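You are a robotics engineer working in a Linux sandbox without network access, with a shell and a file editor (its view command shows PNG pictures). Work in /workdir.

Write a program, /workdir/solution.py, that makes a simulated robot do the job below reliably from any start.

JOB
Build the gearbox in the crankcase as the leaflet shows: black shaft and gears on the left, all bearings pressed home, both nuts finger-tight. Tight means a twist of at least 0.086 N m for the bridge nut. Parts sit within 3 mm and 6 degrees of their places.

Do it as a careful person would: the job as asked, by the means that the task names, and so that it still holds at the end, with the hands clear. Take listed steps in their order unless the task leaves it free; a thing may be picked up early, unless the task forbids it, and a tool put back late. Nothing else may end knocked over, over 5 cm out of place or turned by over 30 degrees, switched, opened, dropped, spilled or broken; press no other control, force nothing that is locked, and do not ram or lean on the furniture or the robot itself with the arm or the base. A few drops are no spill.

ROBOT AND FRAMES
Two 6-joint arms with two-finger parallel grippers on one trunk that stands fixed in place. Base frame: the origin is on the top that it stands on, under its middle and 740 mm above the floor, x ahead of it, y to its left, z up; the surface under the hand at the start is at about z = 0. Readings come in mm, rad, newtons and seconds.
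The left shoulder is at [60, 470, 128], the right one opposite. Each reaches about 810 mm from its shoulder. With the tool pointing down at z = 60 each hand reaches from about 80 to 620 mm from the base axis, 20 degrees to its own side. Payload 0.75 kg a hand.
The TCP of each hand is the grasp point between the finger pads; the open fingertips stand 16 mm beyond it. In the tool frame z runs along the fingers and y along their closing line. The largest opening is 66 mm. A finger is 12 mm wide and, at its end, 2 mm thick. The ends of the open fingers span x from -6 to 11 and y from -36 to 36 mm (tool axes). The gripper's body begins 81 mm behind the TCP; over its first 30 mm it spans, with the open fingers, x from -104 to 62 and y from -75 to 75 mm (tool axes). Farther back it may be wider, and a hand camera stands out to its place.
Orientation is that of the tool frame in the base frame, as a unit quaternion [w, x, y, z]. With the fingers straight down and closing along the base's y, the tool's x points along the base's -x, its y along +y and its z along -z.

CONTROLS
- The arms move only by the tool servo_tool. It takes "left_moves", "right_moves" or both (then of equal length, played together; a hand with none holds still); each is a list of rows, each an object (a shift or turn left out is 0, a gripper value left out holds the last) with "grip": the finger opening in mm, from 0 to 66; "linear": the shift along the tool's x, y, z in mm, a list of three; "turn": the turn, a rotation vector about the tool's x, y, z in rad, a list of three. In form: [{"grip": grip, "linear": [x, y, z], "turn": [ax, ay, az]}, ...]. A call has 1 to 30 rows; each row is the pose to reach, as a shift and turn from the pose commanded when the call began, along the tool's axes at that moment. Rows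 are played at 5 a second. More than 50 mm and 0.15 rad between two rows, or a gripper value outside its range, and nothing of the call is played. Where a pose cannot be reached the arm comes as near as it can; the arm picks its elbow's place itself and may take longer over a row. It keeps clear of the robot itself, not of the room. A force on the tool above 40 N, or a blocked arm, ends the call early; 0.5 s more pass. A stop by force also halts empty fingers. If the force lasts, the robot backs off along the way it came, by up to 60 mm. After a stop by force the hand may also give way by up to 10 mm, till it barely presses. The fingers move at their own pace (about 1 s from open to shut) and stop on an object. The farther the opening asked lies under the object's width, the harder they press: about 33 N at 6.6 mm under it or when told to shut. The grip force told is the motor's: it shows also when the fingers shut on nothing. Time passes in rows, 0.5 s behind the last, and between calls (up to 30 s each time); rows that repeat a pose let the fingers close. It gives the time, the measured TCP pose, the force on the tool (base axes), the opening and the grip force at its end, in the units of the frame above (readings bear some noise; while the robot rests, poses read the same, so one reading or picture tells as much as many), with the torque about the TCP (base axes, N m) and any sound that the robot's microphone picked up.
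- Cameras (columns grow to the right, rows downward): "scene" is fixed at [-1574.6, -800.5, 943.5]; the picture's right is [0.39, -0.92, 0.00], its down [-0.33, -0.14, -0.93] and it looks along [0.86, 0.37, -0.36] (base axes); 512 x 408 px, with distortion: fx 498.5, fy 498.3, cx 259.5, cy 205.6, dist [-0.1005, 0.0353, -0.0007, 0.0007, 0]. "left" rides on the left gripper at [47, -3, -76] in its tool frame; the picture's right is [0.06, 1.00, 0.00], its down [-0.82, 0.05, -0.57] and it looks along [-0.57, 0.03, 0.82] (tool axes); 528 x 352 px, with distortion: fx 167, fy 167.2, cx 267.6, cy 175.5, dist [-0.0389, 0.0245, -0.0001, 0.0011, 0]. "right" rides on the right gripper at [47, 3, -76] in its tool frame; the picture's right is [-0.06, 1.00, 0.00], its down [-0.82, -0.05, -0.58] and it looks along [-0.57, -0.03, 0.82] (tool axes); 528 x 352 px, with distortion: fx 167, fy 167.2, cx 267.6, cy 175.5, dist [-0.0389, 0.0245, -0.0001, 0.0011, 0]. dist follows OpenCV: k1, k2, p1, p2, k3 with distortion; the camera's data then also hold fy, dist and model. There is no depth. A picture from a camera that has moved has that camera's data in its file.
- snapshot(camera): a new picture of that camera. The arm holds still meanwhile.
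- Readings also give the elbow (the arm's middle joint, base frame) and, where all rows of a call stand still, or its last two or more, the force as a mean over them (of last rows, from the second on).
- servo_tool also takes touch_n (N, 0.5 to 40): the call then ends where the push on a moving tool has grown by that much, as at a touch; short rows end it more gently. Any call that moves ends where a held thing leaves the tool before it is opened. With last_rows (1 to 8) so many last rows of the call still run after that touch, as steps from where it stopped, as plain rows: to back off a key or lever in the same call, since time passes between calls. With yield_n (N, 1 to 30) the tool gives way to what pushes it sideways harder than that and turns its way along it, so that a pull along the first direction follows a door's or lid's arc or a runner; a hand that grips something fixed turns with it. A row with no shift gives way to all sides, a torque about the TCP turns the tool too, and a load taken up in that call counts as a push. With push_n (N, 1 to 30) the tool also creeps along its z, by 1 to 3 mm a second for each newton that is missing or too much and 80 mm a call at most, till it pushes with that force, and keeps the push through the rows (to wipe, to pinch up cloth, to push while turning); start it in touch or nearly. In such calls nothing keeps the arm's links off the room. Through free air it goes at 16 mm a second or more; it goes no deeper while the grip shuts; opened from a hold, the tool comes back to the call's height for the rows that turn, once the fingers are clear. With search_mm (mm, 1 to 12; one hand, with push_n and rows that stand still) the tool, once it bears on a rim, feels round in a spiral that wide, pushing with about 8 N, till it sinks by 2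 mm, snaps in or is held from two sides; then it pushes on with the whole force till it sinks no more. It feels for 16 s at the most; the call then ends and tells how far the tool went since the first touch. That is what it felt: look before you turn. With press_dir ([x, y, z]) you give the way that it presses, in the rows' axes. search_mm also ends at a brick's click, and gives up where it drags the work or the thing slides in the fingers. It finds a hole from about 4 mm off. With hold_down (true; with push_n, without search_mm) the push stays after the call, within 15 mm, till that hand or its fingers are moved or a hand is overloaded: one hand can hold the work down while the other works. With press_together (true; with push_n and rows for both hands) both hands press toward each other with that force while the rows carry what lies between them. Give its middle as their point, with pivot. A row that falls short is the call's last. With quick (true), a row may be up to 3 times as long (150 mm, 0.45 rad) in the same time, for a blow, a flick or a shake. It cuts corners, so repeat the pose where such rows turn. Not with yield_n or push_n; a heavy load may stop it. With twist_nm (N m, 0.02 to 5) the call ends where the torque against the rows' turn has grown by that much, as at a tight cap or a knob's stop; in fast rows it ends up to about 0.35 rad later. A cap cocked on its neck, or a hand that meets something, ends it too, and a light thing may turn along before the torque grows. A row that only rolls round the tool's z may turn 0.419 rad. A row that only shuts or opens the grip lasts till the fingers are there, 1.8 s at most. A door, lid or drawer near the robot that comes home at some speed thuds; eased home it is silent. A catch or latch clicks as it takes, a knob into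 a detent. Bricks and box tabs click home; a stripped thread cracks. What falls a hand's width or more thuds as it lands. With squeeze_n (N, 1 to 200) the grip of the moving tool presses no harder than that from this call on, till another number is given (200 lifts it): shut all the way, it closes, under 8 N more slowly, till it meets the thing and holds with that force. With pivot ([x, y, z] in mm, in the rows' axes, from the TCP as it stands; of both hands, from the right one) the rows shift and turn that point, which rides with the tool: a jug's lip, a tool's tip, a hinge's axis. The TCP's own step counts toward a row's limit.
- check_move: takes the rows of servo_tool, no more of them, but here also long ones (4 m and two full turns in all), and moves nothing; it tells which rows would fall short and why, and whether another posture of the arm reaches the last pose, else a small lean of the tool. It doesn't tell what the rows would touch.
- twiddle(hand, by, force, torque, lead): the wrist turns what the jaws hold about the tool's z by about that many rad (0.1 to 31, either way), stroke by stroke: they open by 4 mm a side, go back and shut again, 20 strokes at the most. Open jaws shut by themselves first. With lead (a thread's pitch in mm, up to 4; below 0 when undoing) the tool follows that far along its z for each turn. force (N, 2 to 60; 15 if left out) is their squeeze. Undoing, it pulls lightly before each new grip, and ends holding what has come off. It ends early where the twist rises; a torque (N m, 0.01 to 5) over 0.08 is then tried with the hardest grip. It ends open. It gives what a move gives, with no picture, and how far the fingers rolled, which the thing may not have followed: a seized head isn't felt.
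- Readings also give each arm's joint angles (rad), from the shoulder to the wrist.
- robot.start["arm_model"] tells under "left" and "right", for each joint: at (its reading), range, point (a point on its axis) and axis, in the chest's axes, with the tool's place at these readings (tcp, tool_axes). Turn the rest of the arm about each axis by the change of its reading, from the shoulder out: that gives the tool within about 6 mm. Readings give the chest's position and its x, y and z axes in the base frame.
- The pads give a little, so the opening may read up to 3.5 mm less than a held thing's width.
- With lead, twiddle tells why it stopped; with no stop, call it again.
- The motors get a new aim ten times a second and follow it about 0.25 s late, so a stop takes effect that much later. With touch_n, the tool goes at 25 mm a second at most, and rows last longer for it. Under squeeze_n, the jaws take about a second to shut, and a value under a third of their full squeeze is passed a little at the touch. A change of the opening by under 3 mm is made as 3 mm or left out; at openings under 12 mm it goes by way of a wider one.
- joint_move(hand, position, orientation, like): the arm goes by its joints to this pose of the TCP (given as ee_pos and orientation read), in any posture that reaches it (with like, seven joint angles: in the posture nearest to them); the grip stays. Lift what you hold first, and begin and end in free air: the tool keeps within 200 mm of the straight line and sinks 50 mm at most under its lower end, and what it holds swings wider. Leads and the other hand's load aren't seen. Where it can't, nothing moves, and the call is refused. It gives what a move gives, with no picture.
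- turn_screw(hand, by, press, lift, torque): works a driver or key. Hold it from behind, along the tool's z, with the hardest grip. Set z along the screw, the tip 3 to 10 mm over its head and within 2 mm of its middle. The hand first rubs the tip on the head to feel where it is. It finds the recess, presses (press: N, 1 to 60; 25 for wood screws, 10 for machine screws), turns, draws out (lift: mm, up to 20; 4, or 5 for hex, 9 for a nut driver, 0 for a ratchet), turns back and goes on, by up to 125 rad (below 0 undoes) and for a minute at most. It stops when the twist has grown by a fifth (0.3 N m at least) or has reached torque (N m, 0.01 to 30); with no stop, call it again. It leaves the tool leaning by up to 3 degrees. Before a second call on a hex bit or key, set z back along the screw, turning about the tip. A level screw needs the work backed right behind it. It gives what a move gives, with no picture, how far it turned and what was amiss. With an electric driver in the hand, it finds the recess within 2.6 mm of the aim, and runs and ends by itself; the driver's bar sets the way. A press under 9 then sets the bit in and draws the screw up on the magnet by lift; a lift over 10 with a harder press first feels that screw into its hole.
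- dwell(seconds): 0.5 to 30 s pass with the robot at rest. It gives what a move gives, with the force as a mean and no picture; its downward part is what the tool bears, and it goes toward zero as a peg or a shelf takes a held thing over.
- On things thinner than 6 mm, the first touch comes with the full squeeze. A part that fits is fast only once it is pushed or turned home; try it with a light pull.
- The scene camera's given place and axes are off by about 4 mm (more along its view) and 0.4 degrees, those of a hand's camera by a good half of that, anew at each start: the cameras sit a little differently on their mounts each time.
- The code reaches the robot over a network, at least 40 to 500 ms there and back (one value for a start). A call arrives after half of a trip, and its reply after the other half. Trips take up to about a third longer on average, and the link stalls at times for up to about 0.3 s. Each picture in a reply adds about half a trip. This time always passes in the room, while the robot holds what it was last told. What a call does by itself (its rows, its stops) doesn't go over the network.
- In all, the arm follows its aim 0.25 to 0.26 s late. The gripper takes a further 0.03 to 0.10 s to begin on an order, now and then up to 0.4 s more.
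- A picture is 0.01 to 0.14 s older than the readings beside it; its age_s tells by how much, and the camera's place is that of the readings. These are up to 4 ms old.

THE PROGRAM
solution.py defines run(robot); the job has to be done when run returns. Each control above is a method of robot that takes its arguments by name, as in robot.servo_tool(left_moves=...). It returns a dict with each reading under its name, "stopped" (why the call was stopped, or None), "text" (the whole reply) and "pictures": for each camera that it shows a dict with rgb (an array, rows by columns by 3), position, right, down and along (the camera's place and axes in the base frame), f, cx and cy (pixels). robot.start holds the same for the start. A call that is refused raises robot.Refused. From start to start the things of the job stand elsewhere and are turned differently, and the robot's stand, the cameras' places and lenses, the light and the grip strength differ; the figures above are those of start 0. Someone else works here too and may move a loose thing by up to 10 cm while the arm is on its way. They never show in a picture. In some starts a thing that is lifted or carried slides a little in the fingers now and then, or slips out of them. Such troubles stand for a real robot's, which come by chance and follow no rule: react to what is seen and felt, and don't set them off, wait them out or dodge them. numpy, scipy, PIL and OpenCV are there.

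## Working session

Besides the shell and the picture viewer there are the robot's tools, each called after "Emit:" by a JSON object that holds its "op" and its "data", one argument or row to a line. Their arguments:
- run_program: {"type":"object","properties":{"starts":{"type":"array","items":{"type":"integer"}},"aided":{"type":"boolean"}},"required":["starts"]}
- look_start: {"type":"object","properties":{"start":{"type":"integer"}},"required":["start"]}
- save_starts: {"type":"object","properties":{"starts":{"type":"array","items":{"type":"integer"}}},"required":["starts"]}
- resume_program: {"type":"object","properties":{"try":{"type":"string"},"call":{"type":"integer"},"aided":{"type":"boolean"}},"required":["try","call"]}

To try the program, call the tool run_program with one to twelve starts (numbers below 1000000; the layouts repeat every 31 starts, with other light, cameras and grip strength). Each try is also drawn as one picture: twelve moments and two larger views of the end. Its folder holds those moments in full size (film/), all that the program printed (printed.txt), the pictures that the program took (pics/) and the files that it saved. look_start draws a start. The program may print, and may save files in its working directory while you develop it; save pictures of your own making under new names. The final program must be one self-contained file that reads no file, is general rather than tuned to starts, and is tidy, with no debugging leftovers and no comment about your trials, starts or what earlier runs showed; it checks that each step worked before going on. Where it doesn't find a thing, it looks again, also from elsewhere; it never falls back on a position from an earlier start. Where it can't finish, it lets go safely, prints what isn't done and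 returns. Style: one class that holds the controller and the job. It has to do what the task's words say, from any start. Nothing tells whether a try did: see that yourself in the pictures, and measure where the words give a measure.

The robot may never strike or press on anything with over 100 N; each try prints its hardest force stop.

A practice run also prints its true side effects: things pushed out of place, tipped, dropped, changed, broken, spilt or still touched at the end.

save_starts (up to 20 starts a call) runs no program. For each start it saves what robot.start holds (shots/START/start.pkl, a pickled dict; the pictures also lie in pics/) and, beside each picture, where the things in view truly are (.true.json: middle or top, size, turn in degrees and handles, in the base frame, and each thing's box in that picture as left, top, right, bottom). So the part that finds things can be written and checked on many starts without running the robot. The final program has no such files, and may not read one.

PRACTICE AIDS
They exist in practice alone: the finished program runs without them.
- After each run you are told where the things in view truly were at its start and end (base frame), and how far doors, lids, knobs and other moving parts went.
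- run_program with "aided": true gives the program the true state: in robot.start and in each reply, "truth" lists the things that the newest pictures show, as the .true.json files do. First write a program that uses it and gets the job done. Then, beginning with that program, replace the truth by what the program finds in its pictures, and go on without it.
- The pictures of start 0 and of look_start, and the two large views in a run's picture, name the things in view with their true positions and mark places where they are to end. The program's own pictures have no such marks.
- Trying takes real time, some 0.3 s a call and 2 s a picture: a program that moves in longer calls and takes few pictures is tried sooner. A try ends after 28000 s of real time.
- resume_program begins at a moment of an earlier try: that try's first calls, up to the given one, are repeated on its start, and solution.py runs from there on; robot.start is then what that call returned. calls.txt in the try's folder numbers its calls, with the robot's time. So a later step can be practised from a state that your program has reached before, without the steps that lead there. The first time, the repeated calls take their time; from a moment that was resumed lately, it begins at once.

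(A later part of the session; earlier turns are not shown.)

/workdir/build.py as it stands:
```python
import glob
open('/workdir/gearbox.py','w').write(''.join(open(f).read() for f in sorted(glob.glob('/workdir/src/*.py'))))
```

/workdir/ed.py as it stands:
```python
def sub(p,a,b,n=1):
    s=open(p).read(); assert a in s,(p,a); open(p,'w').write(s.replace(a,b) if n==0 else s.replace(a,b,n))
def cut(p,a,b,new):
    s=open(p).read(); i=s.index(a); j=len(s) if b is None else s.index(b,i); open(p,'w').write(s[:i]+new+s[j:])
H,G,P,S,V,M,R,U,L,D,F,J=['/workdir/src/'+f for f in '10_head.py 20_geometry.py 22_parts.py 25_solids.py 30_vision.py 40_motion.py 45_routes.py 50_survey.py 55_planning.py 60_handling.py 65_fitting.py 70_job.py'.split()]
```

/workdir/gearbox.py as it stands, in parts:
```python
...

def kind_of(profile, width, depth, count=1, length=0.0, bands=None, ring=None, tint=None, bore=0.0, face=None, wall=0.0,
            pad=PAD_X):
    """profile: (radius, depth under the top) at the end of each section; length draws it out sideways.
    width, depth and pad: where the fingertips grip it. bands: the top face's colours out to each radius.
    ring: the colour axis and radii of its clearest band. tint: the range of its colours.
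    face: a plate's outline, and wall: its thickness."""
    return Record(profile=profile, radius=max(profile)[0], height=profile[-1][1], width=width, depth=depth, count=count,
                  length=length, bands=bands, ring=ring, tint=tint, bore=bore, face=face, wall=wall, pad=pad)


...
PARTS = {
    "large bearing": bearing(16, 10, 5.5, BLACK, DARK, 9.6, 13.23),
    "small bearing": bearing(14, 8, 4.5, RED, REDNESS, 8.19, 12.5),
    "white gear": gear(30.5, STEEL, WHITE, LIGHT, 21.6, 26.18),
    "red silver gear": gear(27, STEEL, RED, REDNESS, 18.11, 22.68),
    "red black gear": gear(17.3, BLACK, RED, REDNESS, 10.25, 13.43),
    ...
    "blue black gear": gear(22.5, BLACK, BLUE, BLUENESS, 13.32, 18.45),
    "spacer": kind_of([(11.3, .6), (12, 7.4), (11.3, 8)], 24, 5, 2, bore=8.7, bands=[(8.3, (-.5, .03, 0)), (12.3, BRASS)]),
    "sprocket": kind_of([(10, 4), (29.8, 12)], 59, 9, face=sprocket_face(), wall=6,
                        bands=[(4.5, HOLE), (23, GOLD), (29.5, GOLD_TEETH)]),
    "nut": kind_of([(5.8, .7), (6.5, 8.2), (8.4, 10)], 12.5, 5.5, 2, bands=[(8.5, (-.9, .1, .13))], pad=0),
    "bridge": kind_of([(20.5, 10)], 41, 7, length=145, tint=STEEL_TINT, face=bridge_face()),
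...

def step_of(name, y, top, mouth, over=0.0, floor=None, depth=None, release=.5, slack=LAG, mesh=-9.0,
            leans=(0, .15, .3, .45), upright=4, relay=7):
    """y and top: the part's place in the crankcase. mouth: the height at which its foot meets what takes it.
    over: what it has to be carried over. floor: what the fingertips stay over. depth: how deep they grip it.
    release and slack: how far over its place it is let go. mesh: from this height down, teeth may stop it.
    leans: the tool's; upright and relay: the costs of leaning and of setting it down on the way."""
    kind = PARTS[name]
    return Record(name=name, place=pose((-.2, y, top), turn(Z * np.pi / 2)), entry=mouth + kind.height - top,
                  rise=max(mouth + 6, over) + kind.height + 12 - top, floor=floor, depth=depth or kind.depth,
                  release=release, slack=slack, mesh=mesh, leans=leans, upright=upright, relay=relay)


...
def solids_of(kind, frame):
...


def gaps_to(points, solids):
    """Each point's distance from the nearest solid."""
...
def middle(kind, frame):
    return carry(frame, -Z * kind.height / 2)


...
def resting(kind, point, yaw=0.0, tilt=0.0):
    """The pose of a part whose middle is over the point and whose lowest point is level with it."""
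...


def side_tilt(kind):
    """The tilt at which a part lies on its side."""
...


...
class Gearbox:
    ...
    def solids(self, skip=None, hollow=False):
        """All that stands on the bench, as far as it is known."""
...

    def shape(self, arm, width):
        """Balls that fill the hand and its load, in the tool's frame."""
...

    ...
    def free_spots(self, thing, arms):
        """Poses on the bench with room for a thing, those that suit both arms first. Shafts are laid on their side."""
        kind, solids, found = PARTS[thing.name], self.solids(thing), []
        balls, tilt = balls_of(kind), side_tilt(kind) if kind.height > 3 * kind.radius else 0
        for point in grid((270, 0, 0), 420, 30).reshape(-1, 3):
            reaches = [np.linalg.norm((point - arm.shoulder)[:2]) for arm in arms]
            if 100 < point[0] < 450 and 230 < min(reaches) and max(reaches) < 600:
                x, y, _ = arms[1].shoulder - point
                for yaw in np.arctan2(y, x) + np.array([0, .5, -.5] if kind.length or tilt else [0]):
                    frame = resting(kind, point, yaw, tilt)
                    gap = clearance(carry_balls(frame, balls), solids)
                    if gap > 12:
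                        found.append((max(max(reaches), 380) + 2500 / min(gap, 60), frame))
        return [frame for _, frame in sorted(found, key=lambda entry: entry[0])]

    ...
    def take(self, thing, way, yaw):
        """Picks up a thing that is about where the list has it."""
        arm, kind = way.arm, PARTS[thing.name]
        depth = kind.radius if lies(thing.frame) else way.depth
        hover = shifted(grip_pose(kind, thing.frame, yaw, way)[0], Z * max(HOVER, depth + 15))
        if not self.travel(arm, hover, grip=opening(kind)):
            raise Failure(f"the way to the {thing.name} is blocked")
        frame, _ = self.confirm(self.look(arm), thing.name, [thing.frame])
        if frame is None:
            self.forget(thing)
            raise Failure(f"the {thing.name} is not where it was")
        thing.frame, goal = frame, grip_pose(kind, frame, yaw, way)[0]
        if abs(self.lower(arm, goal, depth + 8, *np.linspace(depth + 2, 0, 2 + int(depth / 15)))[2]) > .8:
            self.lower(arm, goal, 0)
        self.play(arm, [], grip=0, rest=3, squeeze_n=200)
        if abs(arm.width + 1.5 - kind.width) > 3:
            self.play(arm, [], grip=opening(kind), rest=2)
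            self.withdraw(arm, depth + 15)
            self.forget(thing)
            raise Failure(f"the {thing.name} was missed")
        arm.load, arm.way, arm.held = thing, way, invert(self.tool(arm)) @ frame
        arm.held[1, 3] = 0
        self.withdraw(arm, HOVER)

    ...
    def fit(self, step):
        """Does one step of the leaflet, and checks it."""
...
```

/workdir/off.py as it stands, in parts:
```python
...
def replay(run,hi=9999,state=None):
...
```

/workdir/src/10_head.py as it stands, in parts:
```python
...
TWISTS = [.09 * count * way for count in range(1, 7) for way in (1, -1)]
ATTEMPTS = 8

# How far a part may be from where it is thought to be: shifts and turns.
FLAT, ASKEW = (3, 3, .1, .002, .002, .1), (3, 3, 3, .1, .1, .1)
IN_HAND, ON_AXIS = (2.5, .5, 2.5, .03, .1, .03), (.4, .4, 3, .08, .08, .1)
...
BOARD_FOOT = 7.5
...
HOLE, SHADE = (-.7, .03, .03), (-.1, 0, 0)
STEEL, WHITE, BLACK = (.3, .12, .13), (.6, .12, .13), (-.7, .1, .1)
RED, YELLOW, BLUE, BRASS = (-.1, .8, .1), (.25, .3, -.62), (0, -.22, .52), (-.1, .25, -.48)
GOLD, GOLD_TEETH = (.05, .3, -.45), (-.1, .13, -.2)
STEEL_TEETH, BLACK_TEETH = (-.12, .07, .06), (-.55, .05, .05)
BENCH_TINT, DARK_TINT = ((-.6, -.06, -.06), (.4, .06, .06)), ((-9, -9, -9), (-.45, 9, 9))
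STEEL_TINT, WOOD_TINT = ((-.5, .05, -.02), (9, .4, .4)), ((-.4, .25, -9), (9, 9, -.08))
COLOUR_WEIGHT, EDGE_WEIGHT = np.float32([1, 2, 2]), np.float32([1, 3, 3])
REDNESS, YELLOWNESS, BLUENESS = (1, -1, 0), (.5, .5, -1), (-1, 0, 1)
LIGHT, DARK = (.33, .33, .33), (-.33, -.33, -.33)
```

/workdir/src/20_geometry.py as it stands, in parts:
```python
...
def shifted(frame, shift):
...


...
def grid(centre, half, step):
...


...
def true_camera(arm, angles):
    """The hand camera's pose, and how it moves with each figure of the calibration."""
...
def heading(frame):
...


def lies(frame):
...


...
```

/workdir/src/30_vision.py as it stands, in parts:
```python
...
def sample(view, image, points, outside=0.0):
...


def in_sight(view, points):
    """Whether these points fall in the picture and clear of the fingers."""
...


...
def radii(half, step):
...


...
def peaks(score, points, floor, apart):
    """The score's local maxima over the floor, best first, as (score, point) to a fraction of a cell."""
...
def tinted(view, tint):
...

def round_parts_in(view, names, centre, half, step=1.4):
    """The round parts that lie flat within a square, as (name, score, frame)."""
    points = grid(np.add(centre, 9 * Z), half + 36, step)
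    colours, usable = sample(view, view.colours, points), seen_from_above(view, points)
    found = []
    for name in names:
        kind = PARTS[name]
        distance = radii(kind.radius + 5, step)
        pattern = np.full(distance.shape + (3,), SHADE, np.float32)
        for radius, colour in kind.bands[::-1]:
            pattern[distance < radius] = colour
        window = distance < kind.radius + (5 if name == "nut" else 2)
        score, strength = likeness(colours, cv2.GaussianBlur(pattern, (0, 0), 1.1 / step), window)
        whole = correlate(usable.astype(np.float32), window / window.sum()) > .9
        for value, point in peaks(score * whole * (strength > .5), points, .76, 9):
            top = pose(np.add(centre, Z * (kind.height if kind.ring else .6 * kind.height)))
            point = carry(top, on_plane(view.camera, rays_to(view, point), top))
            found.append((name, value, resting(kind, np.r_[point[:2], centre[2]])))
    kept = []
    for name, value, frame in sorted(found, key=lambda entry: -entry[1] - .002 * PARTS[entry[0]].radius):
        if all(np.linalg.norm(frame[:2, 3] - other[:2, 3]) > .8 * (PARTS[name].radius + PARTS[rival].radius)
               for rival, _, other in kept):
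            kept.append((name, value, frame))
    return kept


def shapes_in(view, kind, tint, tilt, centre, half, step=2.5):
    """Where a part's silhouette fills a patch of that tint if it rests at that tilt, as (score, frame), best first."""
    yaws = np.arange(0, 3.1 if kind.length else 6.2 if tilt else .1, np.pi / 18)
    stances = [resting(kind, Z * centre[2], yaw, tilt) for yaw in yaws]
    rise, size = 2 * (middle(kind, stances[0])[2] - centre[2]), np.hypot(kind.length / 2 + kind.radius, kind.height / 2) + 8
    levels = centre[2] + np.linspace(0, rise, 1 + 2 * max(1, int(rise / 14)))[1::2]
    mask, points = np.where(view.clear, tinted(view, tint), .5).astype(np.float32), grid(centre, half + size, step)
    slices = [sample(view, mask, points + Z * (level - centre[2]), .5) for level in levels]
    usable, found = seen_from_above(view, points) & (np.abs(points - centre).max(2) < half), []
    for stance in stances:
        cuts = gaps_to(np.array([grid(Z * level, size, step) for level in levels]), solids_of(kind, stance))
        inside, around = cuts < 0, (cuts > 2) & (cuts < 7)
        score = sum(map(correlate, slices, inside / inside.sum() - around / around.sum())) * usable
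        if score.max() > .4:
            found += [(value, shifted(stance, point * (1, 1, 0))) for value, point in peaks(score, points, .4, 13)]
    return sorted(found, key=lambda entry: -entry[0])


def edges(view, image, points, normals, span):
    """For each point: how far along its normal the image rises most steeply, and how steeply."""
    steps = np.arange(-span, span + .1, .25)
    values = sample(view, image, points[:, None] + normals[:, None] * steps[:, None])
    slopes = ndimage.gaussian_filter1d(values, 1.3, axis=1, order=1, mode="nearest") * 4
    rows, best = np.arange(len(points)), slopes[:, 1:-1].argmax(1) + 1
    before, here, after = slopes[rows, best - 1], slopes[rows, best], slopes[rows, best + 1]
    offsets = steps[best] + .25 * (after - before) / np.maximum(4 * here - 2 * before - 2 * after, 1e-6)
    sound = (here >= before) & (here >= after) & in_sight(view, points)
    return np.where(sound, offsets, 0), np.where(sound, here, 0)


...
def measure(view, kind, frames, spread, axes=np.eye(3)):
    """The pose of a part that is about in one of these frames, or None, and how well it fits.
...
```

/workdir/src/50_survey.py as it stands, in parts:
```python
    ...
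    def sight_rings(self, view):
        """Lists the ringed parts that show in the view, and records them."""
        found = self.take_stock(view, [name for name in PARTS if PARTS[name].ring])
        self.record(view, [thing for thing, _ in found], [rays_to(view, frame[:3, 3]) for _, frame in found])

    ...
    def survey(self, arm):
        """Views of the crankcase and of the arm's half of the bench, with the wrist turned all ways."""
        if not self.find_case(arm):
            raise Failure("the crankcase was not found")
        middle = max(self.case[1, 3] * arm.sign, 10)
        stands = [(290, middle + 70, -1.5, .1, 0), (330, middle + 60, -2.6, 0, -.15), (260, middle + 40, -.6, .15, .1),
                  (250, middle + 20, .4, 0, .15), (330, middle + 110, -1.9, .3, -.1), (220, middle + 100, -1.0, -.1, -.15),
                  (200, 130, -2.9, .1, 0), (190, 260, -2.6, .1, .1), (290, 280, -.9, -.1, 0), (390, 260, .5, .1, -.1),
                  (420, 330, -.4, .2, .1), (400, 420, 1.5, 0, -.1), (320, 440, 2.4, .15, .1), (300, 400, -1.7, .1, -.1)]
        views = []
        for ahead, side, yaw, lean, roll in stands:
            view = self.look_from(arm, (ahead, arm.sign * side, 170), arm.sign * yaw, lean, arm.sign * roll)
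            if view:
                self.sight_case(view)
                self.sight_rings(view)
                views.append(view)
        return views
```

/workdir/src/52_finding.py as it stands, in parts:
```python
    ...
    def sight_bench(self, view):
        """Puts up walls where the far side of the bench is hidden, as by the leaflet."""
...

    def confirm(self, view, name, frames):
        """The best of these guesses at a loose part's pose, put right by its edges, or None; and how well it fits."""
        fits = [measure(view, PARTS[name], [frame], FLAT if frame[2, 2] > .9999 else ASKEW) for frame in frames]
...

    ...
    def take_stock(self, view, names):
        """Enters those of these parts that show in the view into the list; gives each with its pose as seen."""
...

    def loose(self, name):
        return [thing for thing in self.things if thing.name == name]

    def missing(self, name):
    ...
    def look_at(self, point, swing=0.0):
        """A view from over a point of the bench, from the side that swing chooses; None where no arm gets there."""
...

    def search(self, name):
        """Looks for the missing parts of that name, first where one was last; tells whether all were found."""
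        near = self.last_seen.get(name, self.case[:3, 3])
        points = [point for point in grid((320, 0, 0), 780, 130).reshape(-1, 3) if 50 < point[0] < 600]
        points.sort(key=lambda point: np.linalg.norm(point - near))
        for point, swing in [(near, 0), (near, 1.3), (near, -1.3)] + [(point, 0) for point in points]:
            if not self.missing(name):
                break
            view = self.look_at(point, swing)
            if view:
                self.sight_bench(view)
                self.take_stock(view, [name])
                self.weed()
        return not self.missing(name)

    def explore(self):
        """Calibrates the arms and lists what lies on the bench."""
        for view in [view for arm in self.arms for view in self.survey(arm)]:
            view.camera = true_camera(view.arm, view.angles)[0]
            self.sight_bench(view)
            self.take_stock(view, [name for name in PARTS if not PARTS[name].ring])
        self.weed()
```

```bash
                if not release + step.slack < height < step.mesh:
                    break
                self.withdraw(arm, 3)
                turned = step.frame @ pose(axes=turn(Z * twist)) @ invert(step.frame) @ goal
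                height = self.sink(arm, turned, heights[heights < height + 2])
            if height < release + step.slack and self.sits_level(arm):
                return
            self.withdraw(arm, step.entry + 10 - height)
        raise Failure(f"the {step.name} does not go in")

    def sits_level(self, arm):
        """Whether the load is still level; one that has met something off its middle swivels between the fingers."""
        kind = PARTS[arm.load.name]
        if not (kind.ring or kind.length) or not self.measure_load(arm, self.sight_site(arm)):
            return True
        return np.arccos(min(1, (self.tool(arm) @ arm.held)[2, 2])) < (.035 if kind.length else .14)

    def inspect(self, arm, step, rises=(0,)):
        """The pose of the step's part, if it shows on its axis at one of these heights over its place."""
        return measure(self.sight_site(arm), PARTS[step.name], [shifted(step.frame, Z * up) for up in rises], ON_AXIS)[0]

    def press_home(self, step):
        """Presses a bearing with both fingertips till it snaps in; a tilted one first with one on its high side."""
        kind, way = PARTS[step.name], self.fittings(step, [0])[0]
        arm, yaw, touch = way.arm, way.yaw, Record(depth=0, lean=0)
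        for force in (35, 50, 60, 60):
            self.travel(arm, grip_pose(kind, shifted(step.frame, Z * (step.rise - 10)), yaw, touch)[0], grip=kind.width - 10)
            frame = self.inspect(arm, step, (1, 4, 7))
            if frame is None:
                raise Failure(f"the {step.name} is not in its seat")
            top = np.clip(frame[2, 3] - step.frame[2, 3], 0, 8)
            x, y, _ = frame[:3, 2] @ step.frame[:3, :3]
            if np.hypot(x, y) > .08:
                yaw += wrap(np.arctan2(y, x) + np.pi / 2 - yaw, np.pi)
            goal = grip_pose(kind, shifted(step.frame, Z * top), yaw, touch)[0]
            self.travel(arm, shifted(goal, Z * 15))
            self.push(arm, goal, force)
            if self.snapped:
                return arm
        raise Failure(f"the {step.name} does not snap home")

    def tighten(self, arm, step):
        """Runs a nut down its stud till it stops twice running at the torque."""
        kind, stops = PARTS[step.name], 0
        for _ in range(9):
            stopped = self.call("twiddle", hand=arm.side, by=2 if stops else 18, lead=PITCH, torque=TORQUE)
            arm.command = arm.angles.copy()
            frame = self.inspect(arm, step, (0, 3, 6))
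            if frame is None:
                continue
            top = np.clip(frame[2, 3] - step.frame[2, 3], 0, 8)
            stops = stops + 1 if stopped and "twist" in stopped and top < 2 else 0
            if stops == 2:
                return
            yaw = wrap(heading(invert(step.frame) @ self.tool(arm) @ pose(axes=DOWN)))
            grip = grip_pose(kind, shifted(step.frame, Z * top), yaw, Record(depth=kind.depth, lean=0))[0]
            if np.linalg.norm((arm.fix @ grip - self.tool(arm))[:3, 3]) > 2:
                self.steer(arm, arm.fix @ grip)
        raise Failure("the nut does not tighten")

    def fit(self, step):
        """Does one step of the leaflet, and checks it."""
        way = self.fetch(step)
        arm, kind, self.snapped = way.arm, PARTS[step.name], False
        self.insert(way, step)
        thing = self.unload(arm) if step.name == "nut" else self.let_go(arm, 4 if step.floor else 7)
        self.forget(thing)
        if step.name == "nut":
            self.tighten(arm, step)
        self.withdraw(arm, max(step.depth + 15, step.rise - kind.height))
        if step.floor and not self.snapped:
            arm = self.press_home(step)
        frame = self.inspect(arm, step)
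        if frame is None or abs(frame[2, 3] - step.frame[2, 3]) > 3:
            raise Failure(f"the {step.name} is not in its place")
        thing.frame = step.frame
        self.fitted.append(thing)
EOF
cat > src/70_job.py <<'EOF'

    # The job.

    def recover(self, step):
        """After a step that failed: sets down what a hand still holds."""
        for arm in self.arms:
            if arm.load:
                _, yaw, spot = self.best_spot(arm.load, arm.way, self.fittings(step, step.leans))
                if spot is None:
                    raise Failure(f"there is no room to set the {arm.load.name} down")
                self.put_down(arm, spot, yaw)

    def clear_fallen(self, step):
        """Lays a shaft that lies on its side where it is easy to take, since it may hide or pin another part."""
        for thing in self.loose(step.name):
            if lies(thing.frame):
                place = thing.frame[:3, 3] * (1, 1, 0)
                self.relay(thing, self.fittings(step, step.leans))
                view = self.look_at(place)
                if view:
                    self.take_stock(view, [name for name in PARTS if self.missing(name)])
                    self.weed()

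    def attempt(self, action, step):
        """Tries an action again and again; tells whether it worked."""
        for _ in range(ATTEMPTS):
            try:
                self.recover(step)
                action(step)
                return True
            except Failure as failure:
                print(f"Trying again: {failure}.")
        return False

    def build(self):
        """Gives the steps that could not be done."""
        steps = leaflet_steps()
        self.explore()
        for step in steps:
            step.frame = self.case @ step.place
        for step in steps:
            if "shaft" in step.name:
                self.search(step.name)
                self.attempt(self.clear_fallen, step)
        for index, step in enumerate(steps):
            if not self.attempt(self.fit, step):
                return steps[index:]
        return []

    def run(self):
        try:
            left = [step.name for step in self.build()]
        except (Failure, self.robot.Refused) as failure:
            left = [f"all that follows ({failure})"]
        for arm in self.arms:
            self.park(arm)
        print("Not fitted: " + ", ".join(left) + "." if left else "The gearbox is built.")


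def run(robot):
    Gearbox(robot).run()
EOF
python3 build.py; python3 -c "import gearbox"; cat > off.py <<'EOF'
"""offline replay of survey views -> list of things"""
import sys,time
from vw import *
def replay(run,hi=9999,state=None):
    vs=views(run,0,hi); n,d=pickle.load(open(state or sorted(glob.glob(f'/workdir/runs/{run}/state_*.pkl'))[0],'rb'))
    job=Gearbox.__new__(Gearbox); job.arms=d['arms']; job.case=d['case']; job.things=[]; job.fitted=[]; job.walls=[]; job.last_seen={}
    job.far_bench=np.zeros(FAR_BENCH.shape[:2]); arms={a.side:a for a in job.arms}; vs=[v for v in vs if v.n<=n]
    for a in job.arms: a.load=None
    for v in vs: v.arm=arms[v.side]; v.camera=true_camera(v.arm,v.angles)[0]
    return job,vs
def desc(t): return '%-18s %s tilt %3.0f yaw %4.0f votes %.1f'%(t.name,middle(PARTS[t.name],t.frame).round(0),np.degrees(np.arccos(min(1,t.frame[2,2]))),np.degrees(heading(t.frame)),t.votes)
if __name__=='__main__':
    job,vs=replay(sys.argv[1]); t0=time.time()
    for v in vs: job.take_stock(v,[k for k in PARTS if PARTS[k].ring])
    t1=time.time()
    for v in vs: job.sight_bench(v); job.take_stock(v,[k for k in PARTS if not PARTS[k].ring])
    print('time',t1-t0,time.time()-t1,len(vs)); al=list(job.things); job.weed()
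    for t in sorted(al,key=lambda t:(t.name,-t.votes)):
        if not PARTS[t.name].ring or not any(t is u for u in job.things): print(desc(t),'' if any(t is u for u in job.things) else 'WEEDED')
    print('missing',[k for k in PARTS if job.missing(k)])
    hid=ndimage.binary_opening(job.far_bench<=0,np.ones((5,9))); print([int(470+10*np.argmax(h)) if h.any() else 0 for h in hid.T[::4]])
EOF
python3 off.py 008_start14; python3 off.py 008_start10
```

```text
time 27.1787326335907 95.37349271774292 39
board              [407.  71.   8.] tilt   0 yaw   90 votes 11.2 
board              [406.  92.   8.] tilt   0 yaw   89 votes 0.6 WEEDED
main shaft         [458. 137.  41.] tilt   0 yaw    0 votes 2.0 
main shaft         [486. 137.  13.] tilt  99 yaw  180 votes 1.2 WEEDED
main shaft         [ 351. -200.   14.] tilt  77 yaw  -91 votes 1.1 WEEDED
main shaft         [242.  -3.  19.] tilt  84 yaw  -90 votes 1.0 WEEDED
main shaft         [243.  16.  42.] tilt   0 yaw    0 votes 0.8 WEEDED
main shaft         [485. 112.  15.] tilt  78 yaw  -40 votes 0.7 WEEDED
main shaft         [ 352. -204.   41.] tilt   0 yaw   -0 votes 0.6 WEEDED
main shaft         [447. 551.  42.] tilt   0 yaw   -0 votes 0.5 WEEDED
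main shaft         [375. 620.  12.] tilt  97 yaw  100 votes 0.5 WEEDED
main shaft         [471. 131.  14.] tilt  98 yaw  160 votes 0.5 WEEDED
main shaft         [ 385. -174.    9.] tilt  90 yaw -178 votes 0.5 WEEDED
main shaft         [43. 37. 11.] tilt  96 yaw  -60 votes 0.5 WEEDED
main shaft         [262.  -3.  15.] tilt  81 yaw  -60 votes 0.5 WEEDED
main shaft         [283. -35.  18.] tilt  81 yaw   20 votes 0.5 WEEDED
main shaft         [227.  11.  17.] tilt  80 yaw -160 votes 0.5 WEEDED
main shaft         [242.  36.  41.] tilt   0 yaw   -0 votes 0.5 WEEDED
nut                [162.  -5.   5.] tilt   0 yaw    0 votes 5.1 WEEDED
nut                [ 388. -332.    5.] tilt   0 yaw   -0 votes 4.4 
nut                [501. 114.   5.] tilt   0 yaw    0 votes 3.5 
nut                [461. 138.   5.] tilt   0 yaw   -0 votes 2.7 WEEDED
nut                [482. 117.   5.] tilt   0 yaw   -0 votes 2.4 WEEDED
nut                [53.  8.  5.] tilt   0 yaw    0 votes 2.3 WEEDED
nut                [242.  13.   5.] tilt   0 yaw   -0 votes 1.7 WEEDED
nut                [ 447. -103.    5.] tilt   0 yaw    0 votes 1.1 WEEDED
nut                [462. 573.   5.] tilt   0 yaw   -0 votes 1.1 WEEDED
nut                [498. 140.   5.] tilt   0 yaw    0 votes 1.1 WEEDED
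nut                [527. 127.   5.] tilt   0 yaw    0 votes 0.6 WEEDED
nut                [379. 590.   5.] tilt   0 yaw    0 votes 0.6 WEEDED
nut                [384. 560.   5.] tilt   0 yaw    0 votes 0.6 WEEDED
nut                [52. -3.  5.] tilt   0 yaw    0 votes 0.5 WEEDED
nut                [354. 558.   5.] tilt   0 yaw   -0 votes 0.5 WEEDED
nut                [ 107. -166.    5.] tilt   0 yaw    0 votes 0.5 WEEDED
nut                [370. 654.   5.] tilt   0 yaw    0 votes 0.5 WEEDED
nut                [ 382. -175.    5.] tilt   0 yaw   -0 votes 0.5 WEEDED
nut                [ 331. -557.    5.] tilt   0 yaw   -0 votes 0.5 WEEDED
output shaft       [471.   8.   8.] tilt  91 yaw  -21 votes 1.0 
output shaft       [389. 667.  18.] tilt  77 yaw  -90 votes 0.7 WEEDED
output shaft       [499.  41.  11.] tilt  95 yaw -179 votes 0.6 WEEDED
output shaft       [428.  56.  17.] tilt  75 yaw -140 votes 0.6 WEEDED
output shaft       [ 527. -349.    5.] tilt  88 yaw   96 votes 0.6 WEEDED
output shaft       [516. -88.  10.] tilt  92 yaw   90 votes 0.5 WEEDED
output shaft       [451.  20.   9.] tilt  90 yaw -168 votes 0.5 WEEDED
output shaft       [480.  -1.  10.] tilt  92 yaw  160 votes 0.5 WEEDED
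output shaft       [ 525. -350.    8.] tilt  91 yaw   89 votes 0.5 WEEDED
output shaft       [ 446. -143.   10.] tilt  92 yaw   30 votes 0.5 WEEDED
output shaft       [515.  -9.  11.] tilt  90 yaw   85 votes 0.5 WEEDED
output shaft       [405.  -9.   6.] tilt  90 yaw  174 votes 0.5 WEEDED
output shaft       [359. -25.  23.] tilt  86 yaw  -27 votes 0.5 WEEDED
output shaft       [ 302. -269.   20.] tilt  83 yaw   60 votes 0.5 WEEDED
output shaft       [442. 577.  19.] tilt  78 yaw   60 votes 0.5 WEEDED
spacer             [447. -29.   4.] tilt   0 yaw   -0 votes 4.1 
spacer             [573. 214.   4.] tilt   0 yaw    0 votes 1.7 
sprocket           [ 413. -416.    6.] tilt   0 yaw   16 votes 4.0 
missing ['bridge']
[570, 570, 570, 610, 660, 670, 0, 0, 530, 530, 520, 520, 520, 520, 520, 520, 520, 520, 520, 0, 0, 0, 0, 0, 0, 0, 0, 0, 0, 0, 0, 0, 470, 470, 470, 470]
time 21.63826060295105 74.7650146484375 31
board              [410. 261.   8.] tilt   0 yaw   88 votes 6.1 
bridge             [ 547. -193.    5.] tilt   0 yaw  166 votes 1.3 
main shaft         [353. 322.  41.] tilt   0 yaw    0 votes 1.2 
main shaft         [348.   5.  16.] tilt  80 yaw  -90 votes 1.0 WEEDED
main shaft         [289. -60.  21.] tilt  84 yaw -170 votes 1.0 WEEDED
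main shaft         [200. 313.  42.] tilt   0 yaw   -0 votes 0.7 WEEDED
main shaft         [375. 329.  14.] tilt  96 yaw -150 votes 0.7 WEEDED
main shaft         [358. 288.  14.] tilt  96 yaw  100 votes 0.6 WEEDED
main shaft         [378. 317.   6.] tilt  90 yaw  -33 votes 0.6 WEEDED
main shaft         [390. 356.  10.] tilt  97 yaw -140 votes 0.6 WEEDED
main shaft         [57. -5. 20.] tilt  85 yaw  -51 votes 0.5 WEEDED
main shaft         [180. 316.  17.] tilt  75 yaw  179 votes 0.5 WEEDED
main shaft         [ 448. -643.   11.] tilt  92 yaw  177 votes 0.5 WEEDED
main shaft         [349. -14.  18.] tilt  86 yaw   70 votes 0.5 WEEDED
main shaft         [179. 298.  14.] tilt  77 yaw -159 votes 0.5 WEEDED
nut                [ 342. -203.    5.] tilt   0 yaw    0 votes 4.7 
nut                [129. 206.   5.] tilt   0 yaw   -0 votes 3.6 WEEDED
nut                [370. 315.   5.] tilt   0 yaw    0 votes 3.4 
nut                [ 284. -365.    5.] tilt   0 yaw   -0 votes 3.1 WEEDED
nut                [303. -78.   5.] tilt   0 yaw    0 votes 1.7 WEEDED
nut                [ 503. -646.    5.] tilt   0 yaw   -0 votes 1.6 WEEDED
nut                [190. 310.   5.] tilt   0 yaw    0 votes 1.3 WEEDED
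nut                [ 419. -685.    5.] tilt   0 yaw   -0 votes 1.2 WEEDED
nut                [429. 352.   5.] tilt   0 yaw    0 votes 1.1 WEEDED
nut                [ 53. -12.   5.] tilt   0 yaw   -0 votes 1.1 WEEDED
nut                [ 428. -692.    5.] tilt   0 yaw    0 votes 1.0 WEEDED
nut                [ 453. -686.    5.] tilt   0 yaw    0 votes 0.6 WEEDED
nut                [385.  30.   5.] tilt   0 yaw    0 votes 0.6 WEEDED
nut                [350. 313.   5.] tilt   0 yaw    0 votes 0.6 WEEDED
nut                [388. 348.   5.] tilt   0 yaw    0 votes 0.5 WEEDED
nut                [222. -74.   5.] tilt   0 yaw   -0 votes 0.5 WEEDED
nut                [204. -61.   5.] tilt   0 yaw    0 votes 0.5 WEEDED
nut                [ 234. -135.    5.] tilt   0 yaw    0 votes 0.5 WEEDED
nut                [367. 263.   5.] tilt   0 yaw    0 votes 0.5 WEEDED
nut                [122. 307.   5.] tilt   0 yaw   -0 votes 0.5 WEEDED
nut                [442.  99.   5.] tilt   0 yaw    0 votes 0.5 WEEDED
nut                [ 48. -22.   5.] tilt   0 yaw   -0 votes 0.5 WEEDED
nut                [359. 283.   5.] tilt   0 yaw   -0 votes 0.5 WEEDED
nut                [351. 343.   5.] tilt   0 yaw    0 votes 0.5 WEEDED
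output shaft       [413. 232.  56.] tilt   0 yaw    0 votes 0.6 
output shaft       [338. 186.  17.] tilt  73 yaw -110 votes 0.5 WEEDED
output shaft       [ 218. -146.   49.] tilt   0 yaw    0 votes 0.5 WEEDED
output shaft       [486. 177.   8.] tilt  91 yaw   90 votes 0.5 WEEDED
output shaft       [ 490. -678.   19.] tilt  80 yaw -100 votes 0.5 WEEDED
output shaft       [265. -87.   3.] tilt  85 yaw    2 votes 0.5 WEEDED
output shaft       [ 500. -173.   12.] tilt  95 yaw -180 votes 0.5 WEEDED
output shaft       [495. -60.  10.] tilt  93 yaw  -80 votes 0.5 WEEDED
output shaft       [454. 248.   9.] tilt  90 yaw -162 votes 0.5 WEEDED
output shaft       [ 191. -175.   19.] tilt  78 yaw -130 votes 0.5 WEEDED
output shaft       [364.  16.  18.] tilt  76 yaw   70 votes 0.5 WEEDED
output shaft       [348. 193.  20.] tilt  82 yaw  -70 votes 0.5 WEEDED
output shaft       [ 473. -645.   22.] tilt  81 yaw   10 votes 0.5 WEEDED
spacer             [414. 373.   4.] tilt   0 yaw    0 votes 4.7 
spacer             [ 375. -413.    4.] tilt   0 yaw    0 votes 0.5 WEEDED
sprocket           [ 379. -410.    6.] tilt   0 yaw   -3 votes 1.8 
sprocket           [411. 260.   6.] tilt   0 yaw   13 votes 0.5 WEEDED
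missing ['spacer']
[560, 560, 560, 630, 610, 610, 610, 610, 620, 0, 0, 0, 0, 0, 0, 0, 500, 500, 500, 490, 490, 490, 490, 490, 480, 480, 0, 0, 0, 0, 0, 0, 0, 0, 0, 0]
```

```bash
cd /workdir; cat > an21.py <<'EOF'
from off import *
def fuse(vs,images,points):
    tot=0; w=1e-9
    for v,im in zip(vs,images):
        d=points-v.camera[:3,3]; dist=np.linalg.norm(d,axis=-1); steep=-d[...,2]/dist
        k=in_sight(v,points)*np.clip(steep-.5,0,1)*(250/dist)**2
        s=sample(v,im,points); tot=tot+s*k[...,None]; w=w+k
    return tot/w[...,None],w
ims=[]
for run in ('008_start14','008_start10'):
    job,vs=replay(run); t0=time.time()
    pts=grid((330,0,8),760,1.5)[280:-280]
    m,w=fuse(vs,[v.colours for v in vs],pts); print(time.time()-t0,pts.shape)
    l=m[...,0]; rgb=np.exp(np.dstack([l+m[...,1]-.2,l,l+m[...,2]-.2]))*125
    ims.append(np.clip(rgb,0,255).astype(np.uint8)[::-1,::-1]*(w>.02)[::-1,::-1,None].astype(np.uint8))
cv2.imwrite('v/a.png',np.vstack(ims)[...,::-1])
EOF
python3 an21.py
```

```text
3.3048181533813477 (455, 1015, 3)
2.368948459625244 (455, 1015, 3)
```

View /workdir/v/a.png

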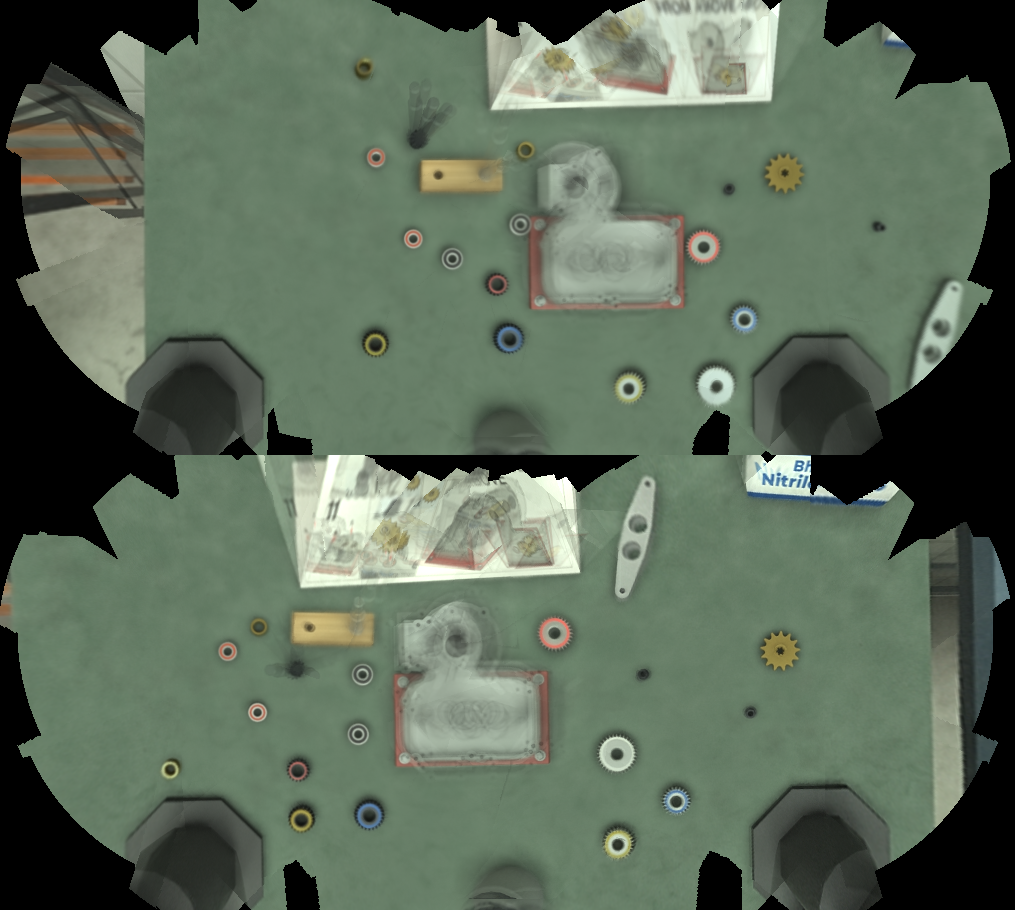

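```bash
cd /workdir
python3 - <<'EOF'
from ed import *
Q='/workdir/src/52_finding.py'
cut(H,'BENCH_TINT, DARK_TINT','COLOUR_WEIGHT, EDGE','''BENCH_TINT, DARK_TINT = ((-.6, -.06, -.06), (.4, .06, .06)), ((-9, -9, -9), (-.45, 9, 9))
STEEL_TINT, WOOD_TINT = ((-.5, .05, -.02), (9, .4, .4)), ((-.4, .25, -9), (9, 9, -.08))
PALE_TINT, ANY_TINT = ((-.6, .06, -9), (9, 9, 9)), ((-9, .06, -9), (9, 9, 9))
''')
sub(H,'''RED, YELLOW, BLUE, BRASS = (-.1, .8, .1), (.25, .3, -.62), (0, -.22, .52), (-.1, .25, -.48)
GOLD, GOLD_TEETH = (.05, .3, -.45), (-.1, .13, -.2)
''','''RED, YELLOW, BLUE = (-.1, .8, .1), (.25, .3, -.62), (0, -.22, .52)
''')
sub(P,'tint=None, bore','tint=ANY_TINT, bore')
sub(P,'bore=8.7, bands=[(8.3, (-.5, .03, 0)), (12.3, BRASS)])','bore=8.7, tint=PALE_TINT)')
sub(P,''', wall=6,
                        bands=[(4.5, HOLE), (23, GOLD), (29.5, GOLD_TEETH)]),''',', wall=6, tint=PALE_TINT),')
sub(P,'bands=[(8.5, (-.9, .1, .13))], pad=0','tint=DARK_TINT, pad=0')
sub(V,'distance = radii(kind.radius + 5, step)','distance = radii(kind.radius + 2, step)')
sub(V,'window = distance < kind.radius + (5 if name == "nut" else 2)','window = distance < kind.radius + 2')
sub(V,'Z * (kind.height if kind.ring else .6 * kind.height)','Z * kind.height')
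sub(V,'def round_parts_in(view, names, centre, half, step=1.4):\n    """The round parts','def rings_in(view, names, centre, half, step=1.4):\n    """The ringed parts')
cut(V,'def shapes_in','def edges','''def merit(view, points):
    """How well a view shows these points."""
    sight = points - view.camera[:3, 3]
    distance = np.linalg.norm(sight, axis=-1)
    return in_sight(view, points) * np.maximum(-sight[..., 2] / distance - .5, 0) * (250 / distance) ** 2


def fuse(views, masks, points):
    """The views' masks at these points, averaged; a half where fewer than two of them show a point."""
    weights = np.array([merit(view, points) for view in views])
    values = np.array([sample(view, mask, points) for view, mask in zip(views, masks)])
    return np.where((weights > 0).sum(0) > 1, (weights * values).sum(0) / (weights.sum(0) + 1e-9), .5).astype(np.float32)


def shapes_in(views, kind, tilt, points, step):
    """Where on a grid a part that rests at that tilt fills a patch of its tint, as (score, frame)."""
    yaws = np.arange(0, 3.1 if kind.length else 6.2 if tilt else .1, np.pi / 24)
    stances = [resting(kind, 0 * Z, yaw, tilt) for yaw in yaws]
    rise, size = 2 * middle(kind, stances[0])[2], np.hypot(kind.length / 2 + kind.radius, kind.height / 2) + 8
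    levels = np.linspace(0, rise, 1 + 2 * max(1, int(rise / 14)))[1::2]
    masks, found = [tinted(view, kind.tint) for view in views], []
    slices = [fuse(views, masks, points + Z * level) for level in levels]
    for stance in stances:
        cuts = gaps_to(np.array([grid(Z * level, size, step) for level in levels]), solids_of(kind, stance))
        inside, around = (cuts < 0) & (radii(size, step) >= (0 if tilt else kind.bore)), (cuts > 2.5) & (cuts < 7)
        score = sum(map(correlate, slices, inside / inside.sum() - around / around.sum()))
        found += [(value, shifted(stance, point)) for value, point in peaks(score, points, .35, 13)]
    return found


''')
cut(Q,'    def confirm','    def loose','''    def confirm(self, view, name, frame):
        """A loose part's pose, put right by its edges, or None; and how well it fits."""
        return measure(view, PARTS[name], [frame], FLAT if frame[2, 2] > .9999 else ASKEW)

    def vacant(self, name, frame):
        """Whether a part could be in this place, which nothing else takes up."""
        return gaps_to(middle(PARTS[name], frame)[None], self.solids())[0] > 0

    def list_rings(self, view, names):
        """Enters those of these ringed parts that show in the view into the list; gives each with its pose as seen."""
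        found = []
        for name, _, guess in rings_in(view, names, view.camera[:3, 3] * (1, 1, 0), min(300, 1.2 * view.camera[2, 3])):
            frame, _ = self.confirm(view, name, guess)
            if frame is not None:
                alike = [thing for thing in self.loose(name) if np.linalg.norm(thing.frame[:3, 3] - frame[:3, 3]) < 25]
                if not alike and self.vacant(name, frame):
                    alike = [Record(name=name, frame=frame)]
                    self.things += alike
                found += [(thing, frame) for thing in alike[:1]]
        return found

    def list_shapes(self, views, names, points):
        """Enters those of these parts that are missing, if their silhouettes show on a grid of the bench."""
        for name in filter(self.missing, names):
            kind = PARTS[name]
            tilts = [0, side_tilt(kind), side_tilt(kind) - .25] if "shaft" in name else [0]
            shapes = [shape for tilt in tilts for shape in shapes_in(views, kind, tilt, points, MAP_STEP)]
            for score, frame in sorted(shapes, key=lambda shape: -shape[0])[:60]:
                if any(gaps_to(frame[None, :3, 3] * (1, 1, 0), solids_of(PARTS["board"], board.frame))[0] < 1
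                       for board in self.loose("board")) and "shaft" in name:
                    frame = shifted(frame, Z * BOARD_FOOT)
                if self.missing(name) and self.vacant(name, frame):
                    clearest = sorted(views, key=lambda view: -merit(view, middle(kind, frame)))[:3]
                    fitted, share = max((self.confirm(view, name, frame) for view in clearest), key=lambda fit: fit[1])
                    DEBUG.append((name, score, share, frame))
                    if score + share > 1.05:
                        self.things.append(Record(name=name, frame=frame if fitted is None else fitted))

''')
sub(H,'ATTEMPTS = 8\n','ATTEMPTS = 8\nMAP_STEP = 2.0\nDEBUG = []\n')
cut(Q,'    def search',None,'''    def search(self, name):
        """Looks for the missing parts of that name, first where one was last; tells whether all were found."""
        near, views = self.last_seen.get(name, self.case[:3, 3]), []
        points = [point for point in grid((320, 0, 0), 680, 170).reshape(-1, 3) if 100 < point[0] < 600]
        for point in [near] + sorted(points, key=lambda point: np.linalg.norm(point - near)):
            for swing in (.8, -.8):
                view = self.missing(name) and self.look_at(point, swing)
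                if view:
                    views.append(view)
                    self.sight_bench(view)
                    if PARTS[name].ring:
                        self.list_rings(view, [name])
                    else:
                        self.list_shapes(views[-6:], [name], grid(point, 260, MAP_STEP))
        return not self.missing(name)

    def explore(self):
        """Calibrates the arms and lists what lies on the bench."""
        views = [view for arm in self.arms for view in self.survey(arm)]
        for view in views:
            view.camera = true_camera(view.arm, view.angles)[0]
            self.sight_bench(view)
        bench = grid((350, 0, 0), 760, MAP_STEP)
        self.list_shapes(views, SHAPED, bench[np.abs(bench[:, 0, 0] - 350) < 330])
''')
sub(U,'''found = self.take_stock(view, [name for name in PARTS if PARTS[name].ring])''','found = self.list_rings(view, RINGED)')
sub(P,'''}


def step_of''','''}
RINGED = [name for name in PARTS if PARTS[name].ring]
SHAPED = ["board", "bridge", "sprocket", "main shaft", "output shaft", "spacer", "nut"]


def step_of''')
sub(D,'thing.name, [thing.frame])','thing.name, thing.frame)')
sub(L,'if 100 < point[0] < 450 and 230','if 100 < point[0] < 450 and abs(point[1]) < 430 and 230')
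sub(U,'''(320, 440, 2.4, .15, .1), (300, 400, -1.7, .1, -.1)]''','''(440, 520, .2, .15, 0), (320, 440, 2.4, .15, .1),
                  (250, 590, 2.3, .1, 0), (300, 400, -1.7, .1, -.1), (220, 310, 2.8, .1, 0)]''')
cut(J,'''                view = self.look_at(place)''','    def attempt','''                view = self.look_at(place)
                if view:
                    self.list_rings(view, list(filter(self.missing, RINGED)))

''')
EOF
python3 build.py; python3 - <<'EOF'
s=open('off.py').read(); s=s[:s.index('def desc')]+'''def fdesc(name,f): return '%-14s %s tilt %3.0f yaw %4.0f'%(name,middle(PARTS[name],f).round(0),np.degrees(np.arccos(min(1,f[2,2]))),np.degrees(np.arctan2(f[1,2],f[0,2]) if lies(f) else heading(f)))
def stock(job,vs):
    for v in vs: job.list_rings(v,RINGED); job.sight_bench(v)
    bench=grid((350,0,0),760,MAP_STEP); job.list_shapes(vs,SHAPED,bench[np.abs(bench[:,0,0]-350)<330])
if __name__=='__main__':
    job,vs=replay(sys.argv[1]); t0=time.time(); stock(job,vs); print('time',time.time()-t0,len(vs))
    for n,s,sh,f in DEBUG: print(fdesc(n,f),'score %.2f share %.2f'%(s,sh))
    print('missing',[k for k in PARTS if job.missing(k)],'extra',[k for k in PARTS if len(job.loose(k))>PARTS[k].count])
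'''
open('off.py','w').write(s)
EOF
(python3 off.py 008_start14 > v/o1.txt &  python3 off.py 008_start10 > v/o2.txt; wait); head -30 v/o1.txt v/o2.txt
```

```text
==> v/o1.txt <==
time 69.83590531349182 39
board          [407.  71.   8.] tilt   0 yaw   90 score 0.71 share 0.87
bridge         [ 658. -320.    5.] tilt   0 yaw   90 score 0.45 share 0.45
bridge         [259. 565.   5.] tilt   0 yaw    0 score 0.45 share 0.45
bridge         [ 598. -384.    5.] tilt   0 yaw  172 score 0.44 share 0.45
bridge         [281. 565.   5.] tilt   0 yaw    0 score 0.43 share 0.45
bridge         [591.  10.   5.] tilt   0 yaw    0 score 0.43 share 0.45
bridge         [ 658. -298.    5.] tilt   0 yaw   90 score 0.42 share 0.45
bridge         [589.  13.   5.] tilt   0 yaw    7 score 0.41 share 0.45
bridge         [ 657. -244.    5.] tilt   0 yaw   90 score 0.41 share 0.45
bridge         [ 600. -383.    5.] tilt   0 yaw    0 score 0.40 share 0.45
bridge         [ 658. -210.    5.] tilt   0 yaw   90 score 0.38 share 0.45
bridge         [252. 679.   5.] tilt   0 yaw  112 score 0.38 share 0.45
bridge         [351. 566.   5.] tilt   0 yaw    0 score 0.37 share 0.45
bridge         [ 661. -324.    5.] tilt   0 yaw   82 score 0.36 share 0.45
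bridge         [ 598. -376.    5.] tilt   0 yaw    7 score 0.35 share 0.45
sprocket       [ 412. -415.    6.] tilt   0 yaw    0 score 0.89 share 0.57
main shaft     [454. 139.  42.] tilt   0 yaw    0 score 0.57 share 0.81
output shaft   [459. 712.   9.] tilt  92 yaw  -90 score 0.52 share 0.46
output shaft   [459. 714.   9.] tilt  92 yaw   90 score 0.51 share 0.45
output shaft   [  83. -344.   19.] tilt  78 yaw  -75 score 0.50 share 0.45
output shaft   [  80. -344.   19.] tilt  78 yaw  -83 score 0.50 share 0.45
output shaft   [  76. -343.   19.] tilt  78 yaw  -90 score 0.50 share 0.45
output shaft   [  87. -346.   19.] tilt  78 yaw  -68 score 0.50 share 0.45
output shaft   [  97. -348.   19.] tilt  78 yaw  -53 score 0.49 share 0.45
output shaft   [  92. -346.   19.] tilt  78 yaw  -60 score 0.48 share 0.45
output shaft   [  68. -334.   19.] tilt  78 yaw -173 score 0.47 share 0.45
output shaft   [  68. -332.   19.] tilt  78 yaw  180 score 0.47 share 0.45
output shaft   [  73. -342.   19.] tilt  78 yaw  -98 score 0.46 share 0.45
output shaft   [459. 685.   9.] tilt  92 yaw   90 score 0.46 share 0.47

==> v/o2.txt <==
time 58.507169008255005 31
board          [410. 263.   8.] tilt   0 yaw   90 score 0.70 share 0.80
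bridge         [ 541. -189.    5.] tilt   0 yaw  172 score 0.50 share 0.84
sprocket       [ 377. -409.    6.] tilt   0 yaw    0 score 0.83 share 0.64
main shaft     [349. 317.  42.] tilt   0 yaw    0 score 0.59 share 0.75
output shaft   [449. 750.   9.] tilt  92 yaw    0 score 0.48 share 0.45
output shaft   [466. 751.   9.] tilt  92 yaw    0 score 0.48 share 0.45
output shaft   [488. 751.   9.] tilt  92 yaw    0 score 0.47 share 0.45
output shaft   [457. 751.   9.] tilt  92 yaw    7 score 0.47 share 0.45
spacer         [415. 373.   4.] tilt   0 yaw    0 score 0.86 share 0.82
spacer         [196. 509.   4.] tilt   0 yaw    0 score 0.86 share 0.73
nut            [ 343. -204.    5.] tilt   0 yaw    0 score 0.92 share 1.00
nut            [ 285. -365.    5.] tilt   0 yaw    0 score 0.86 share 0.95
missing ['output shaft'] extra []
```

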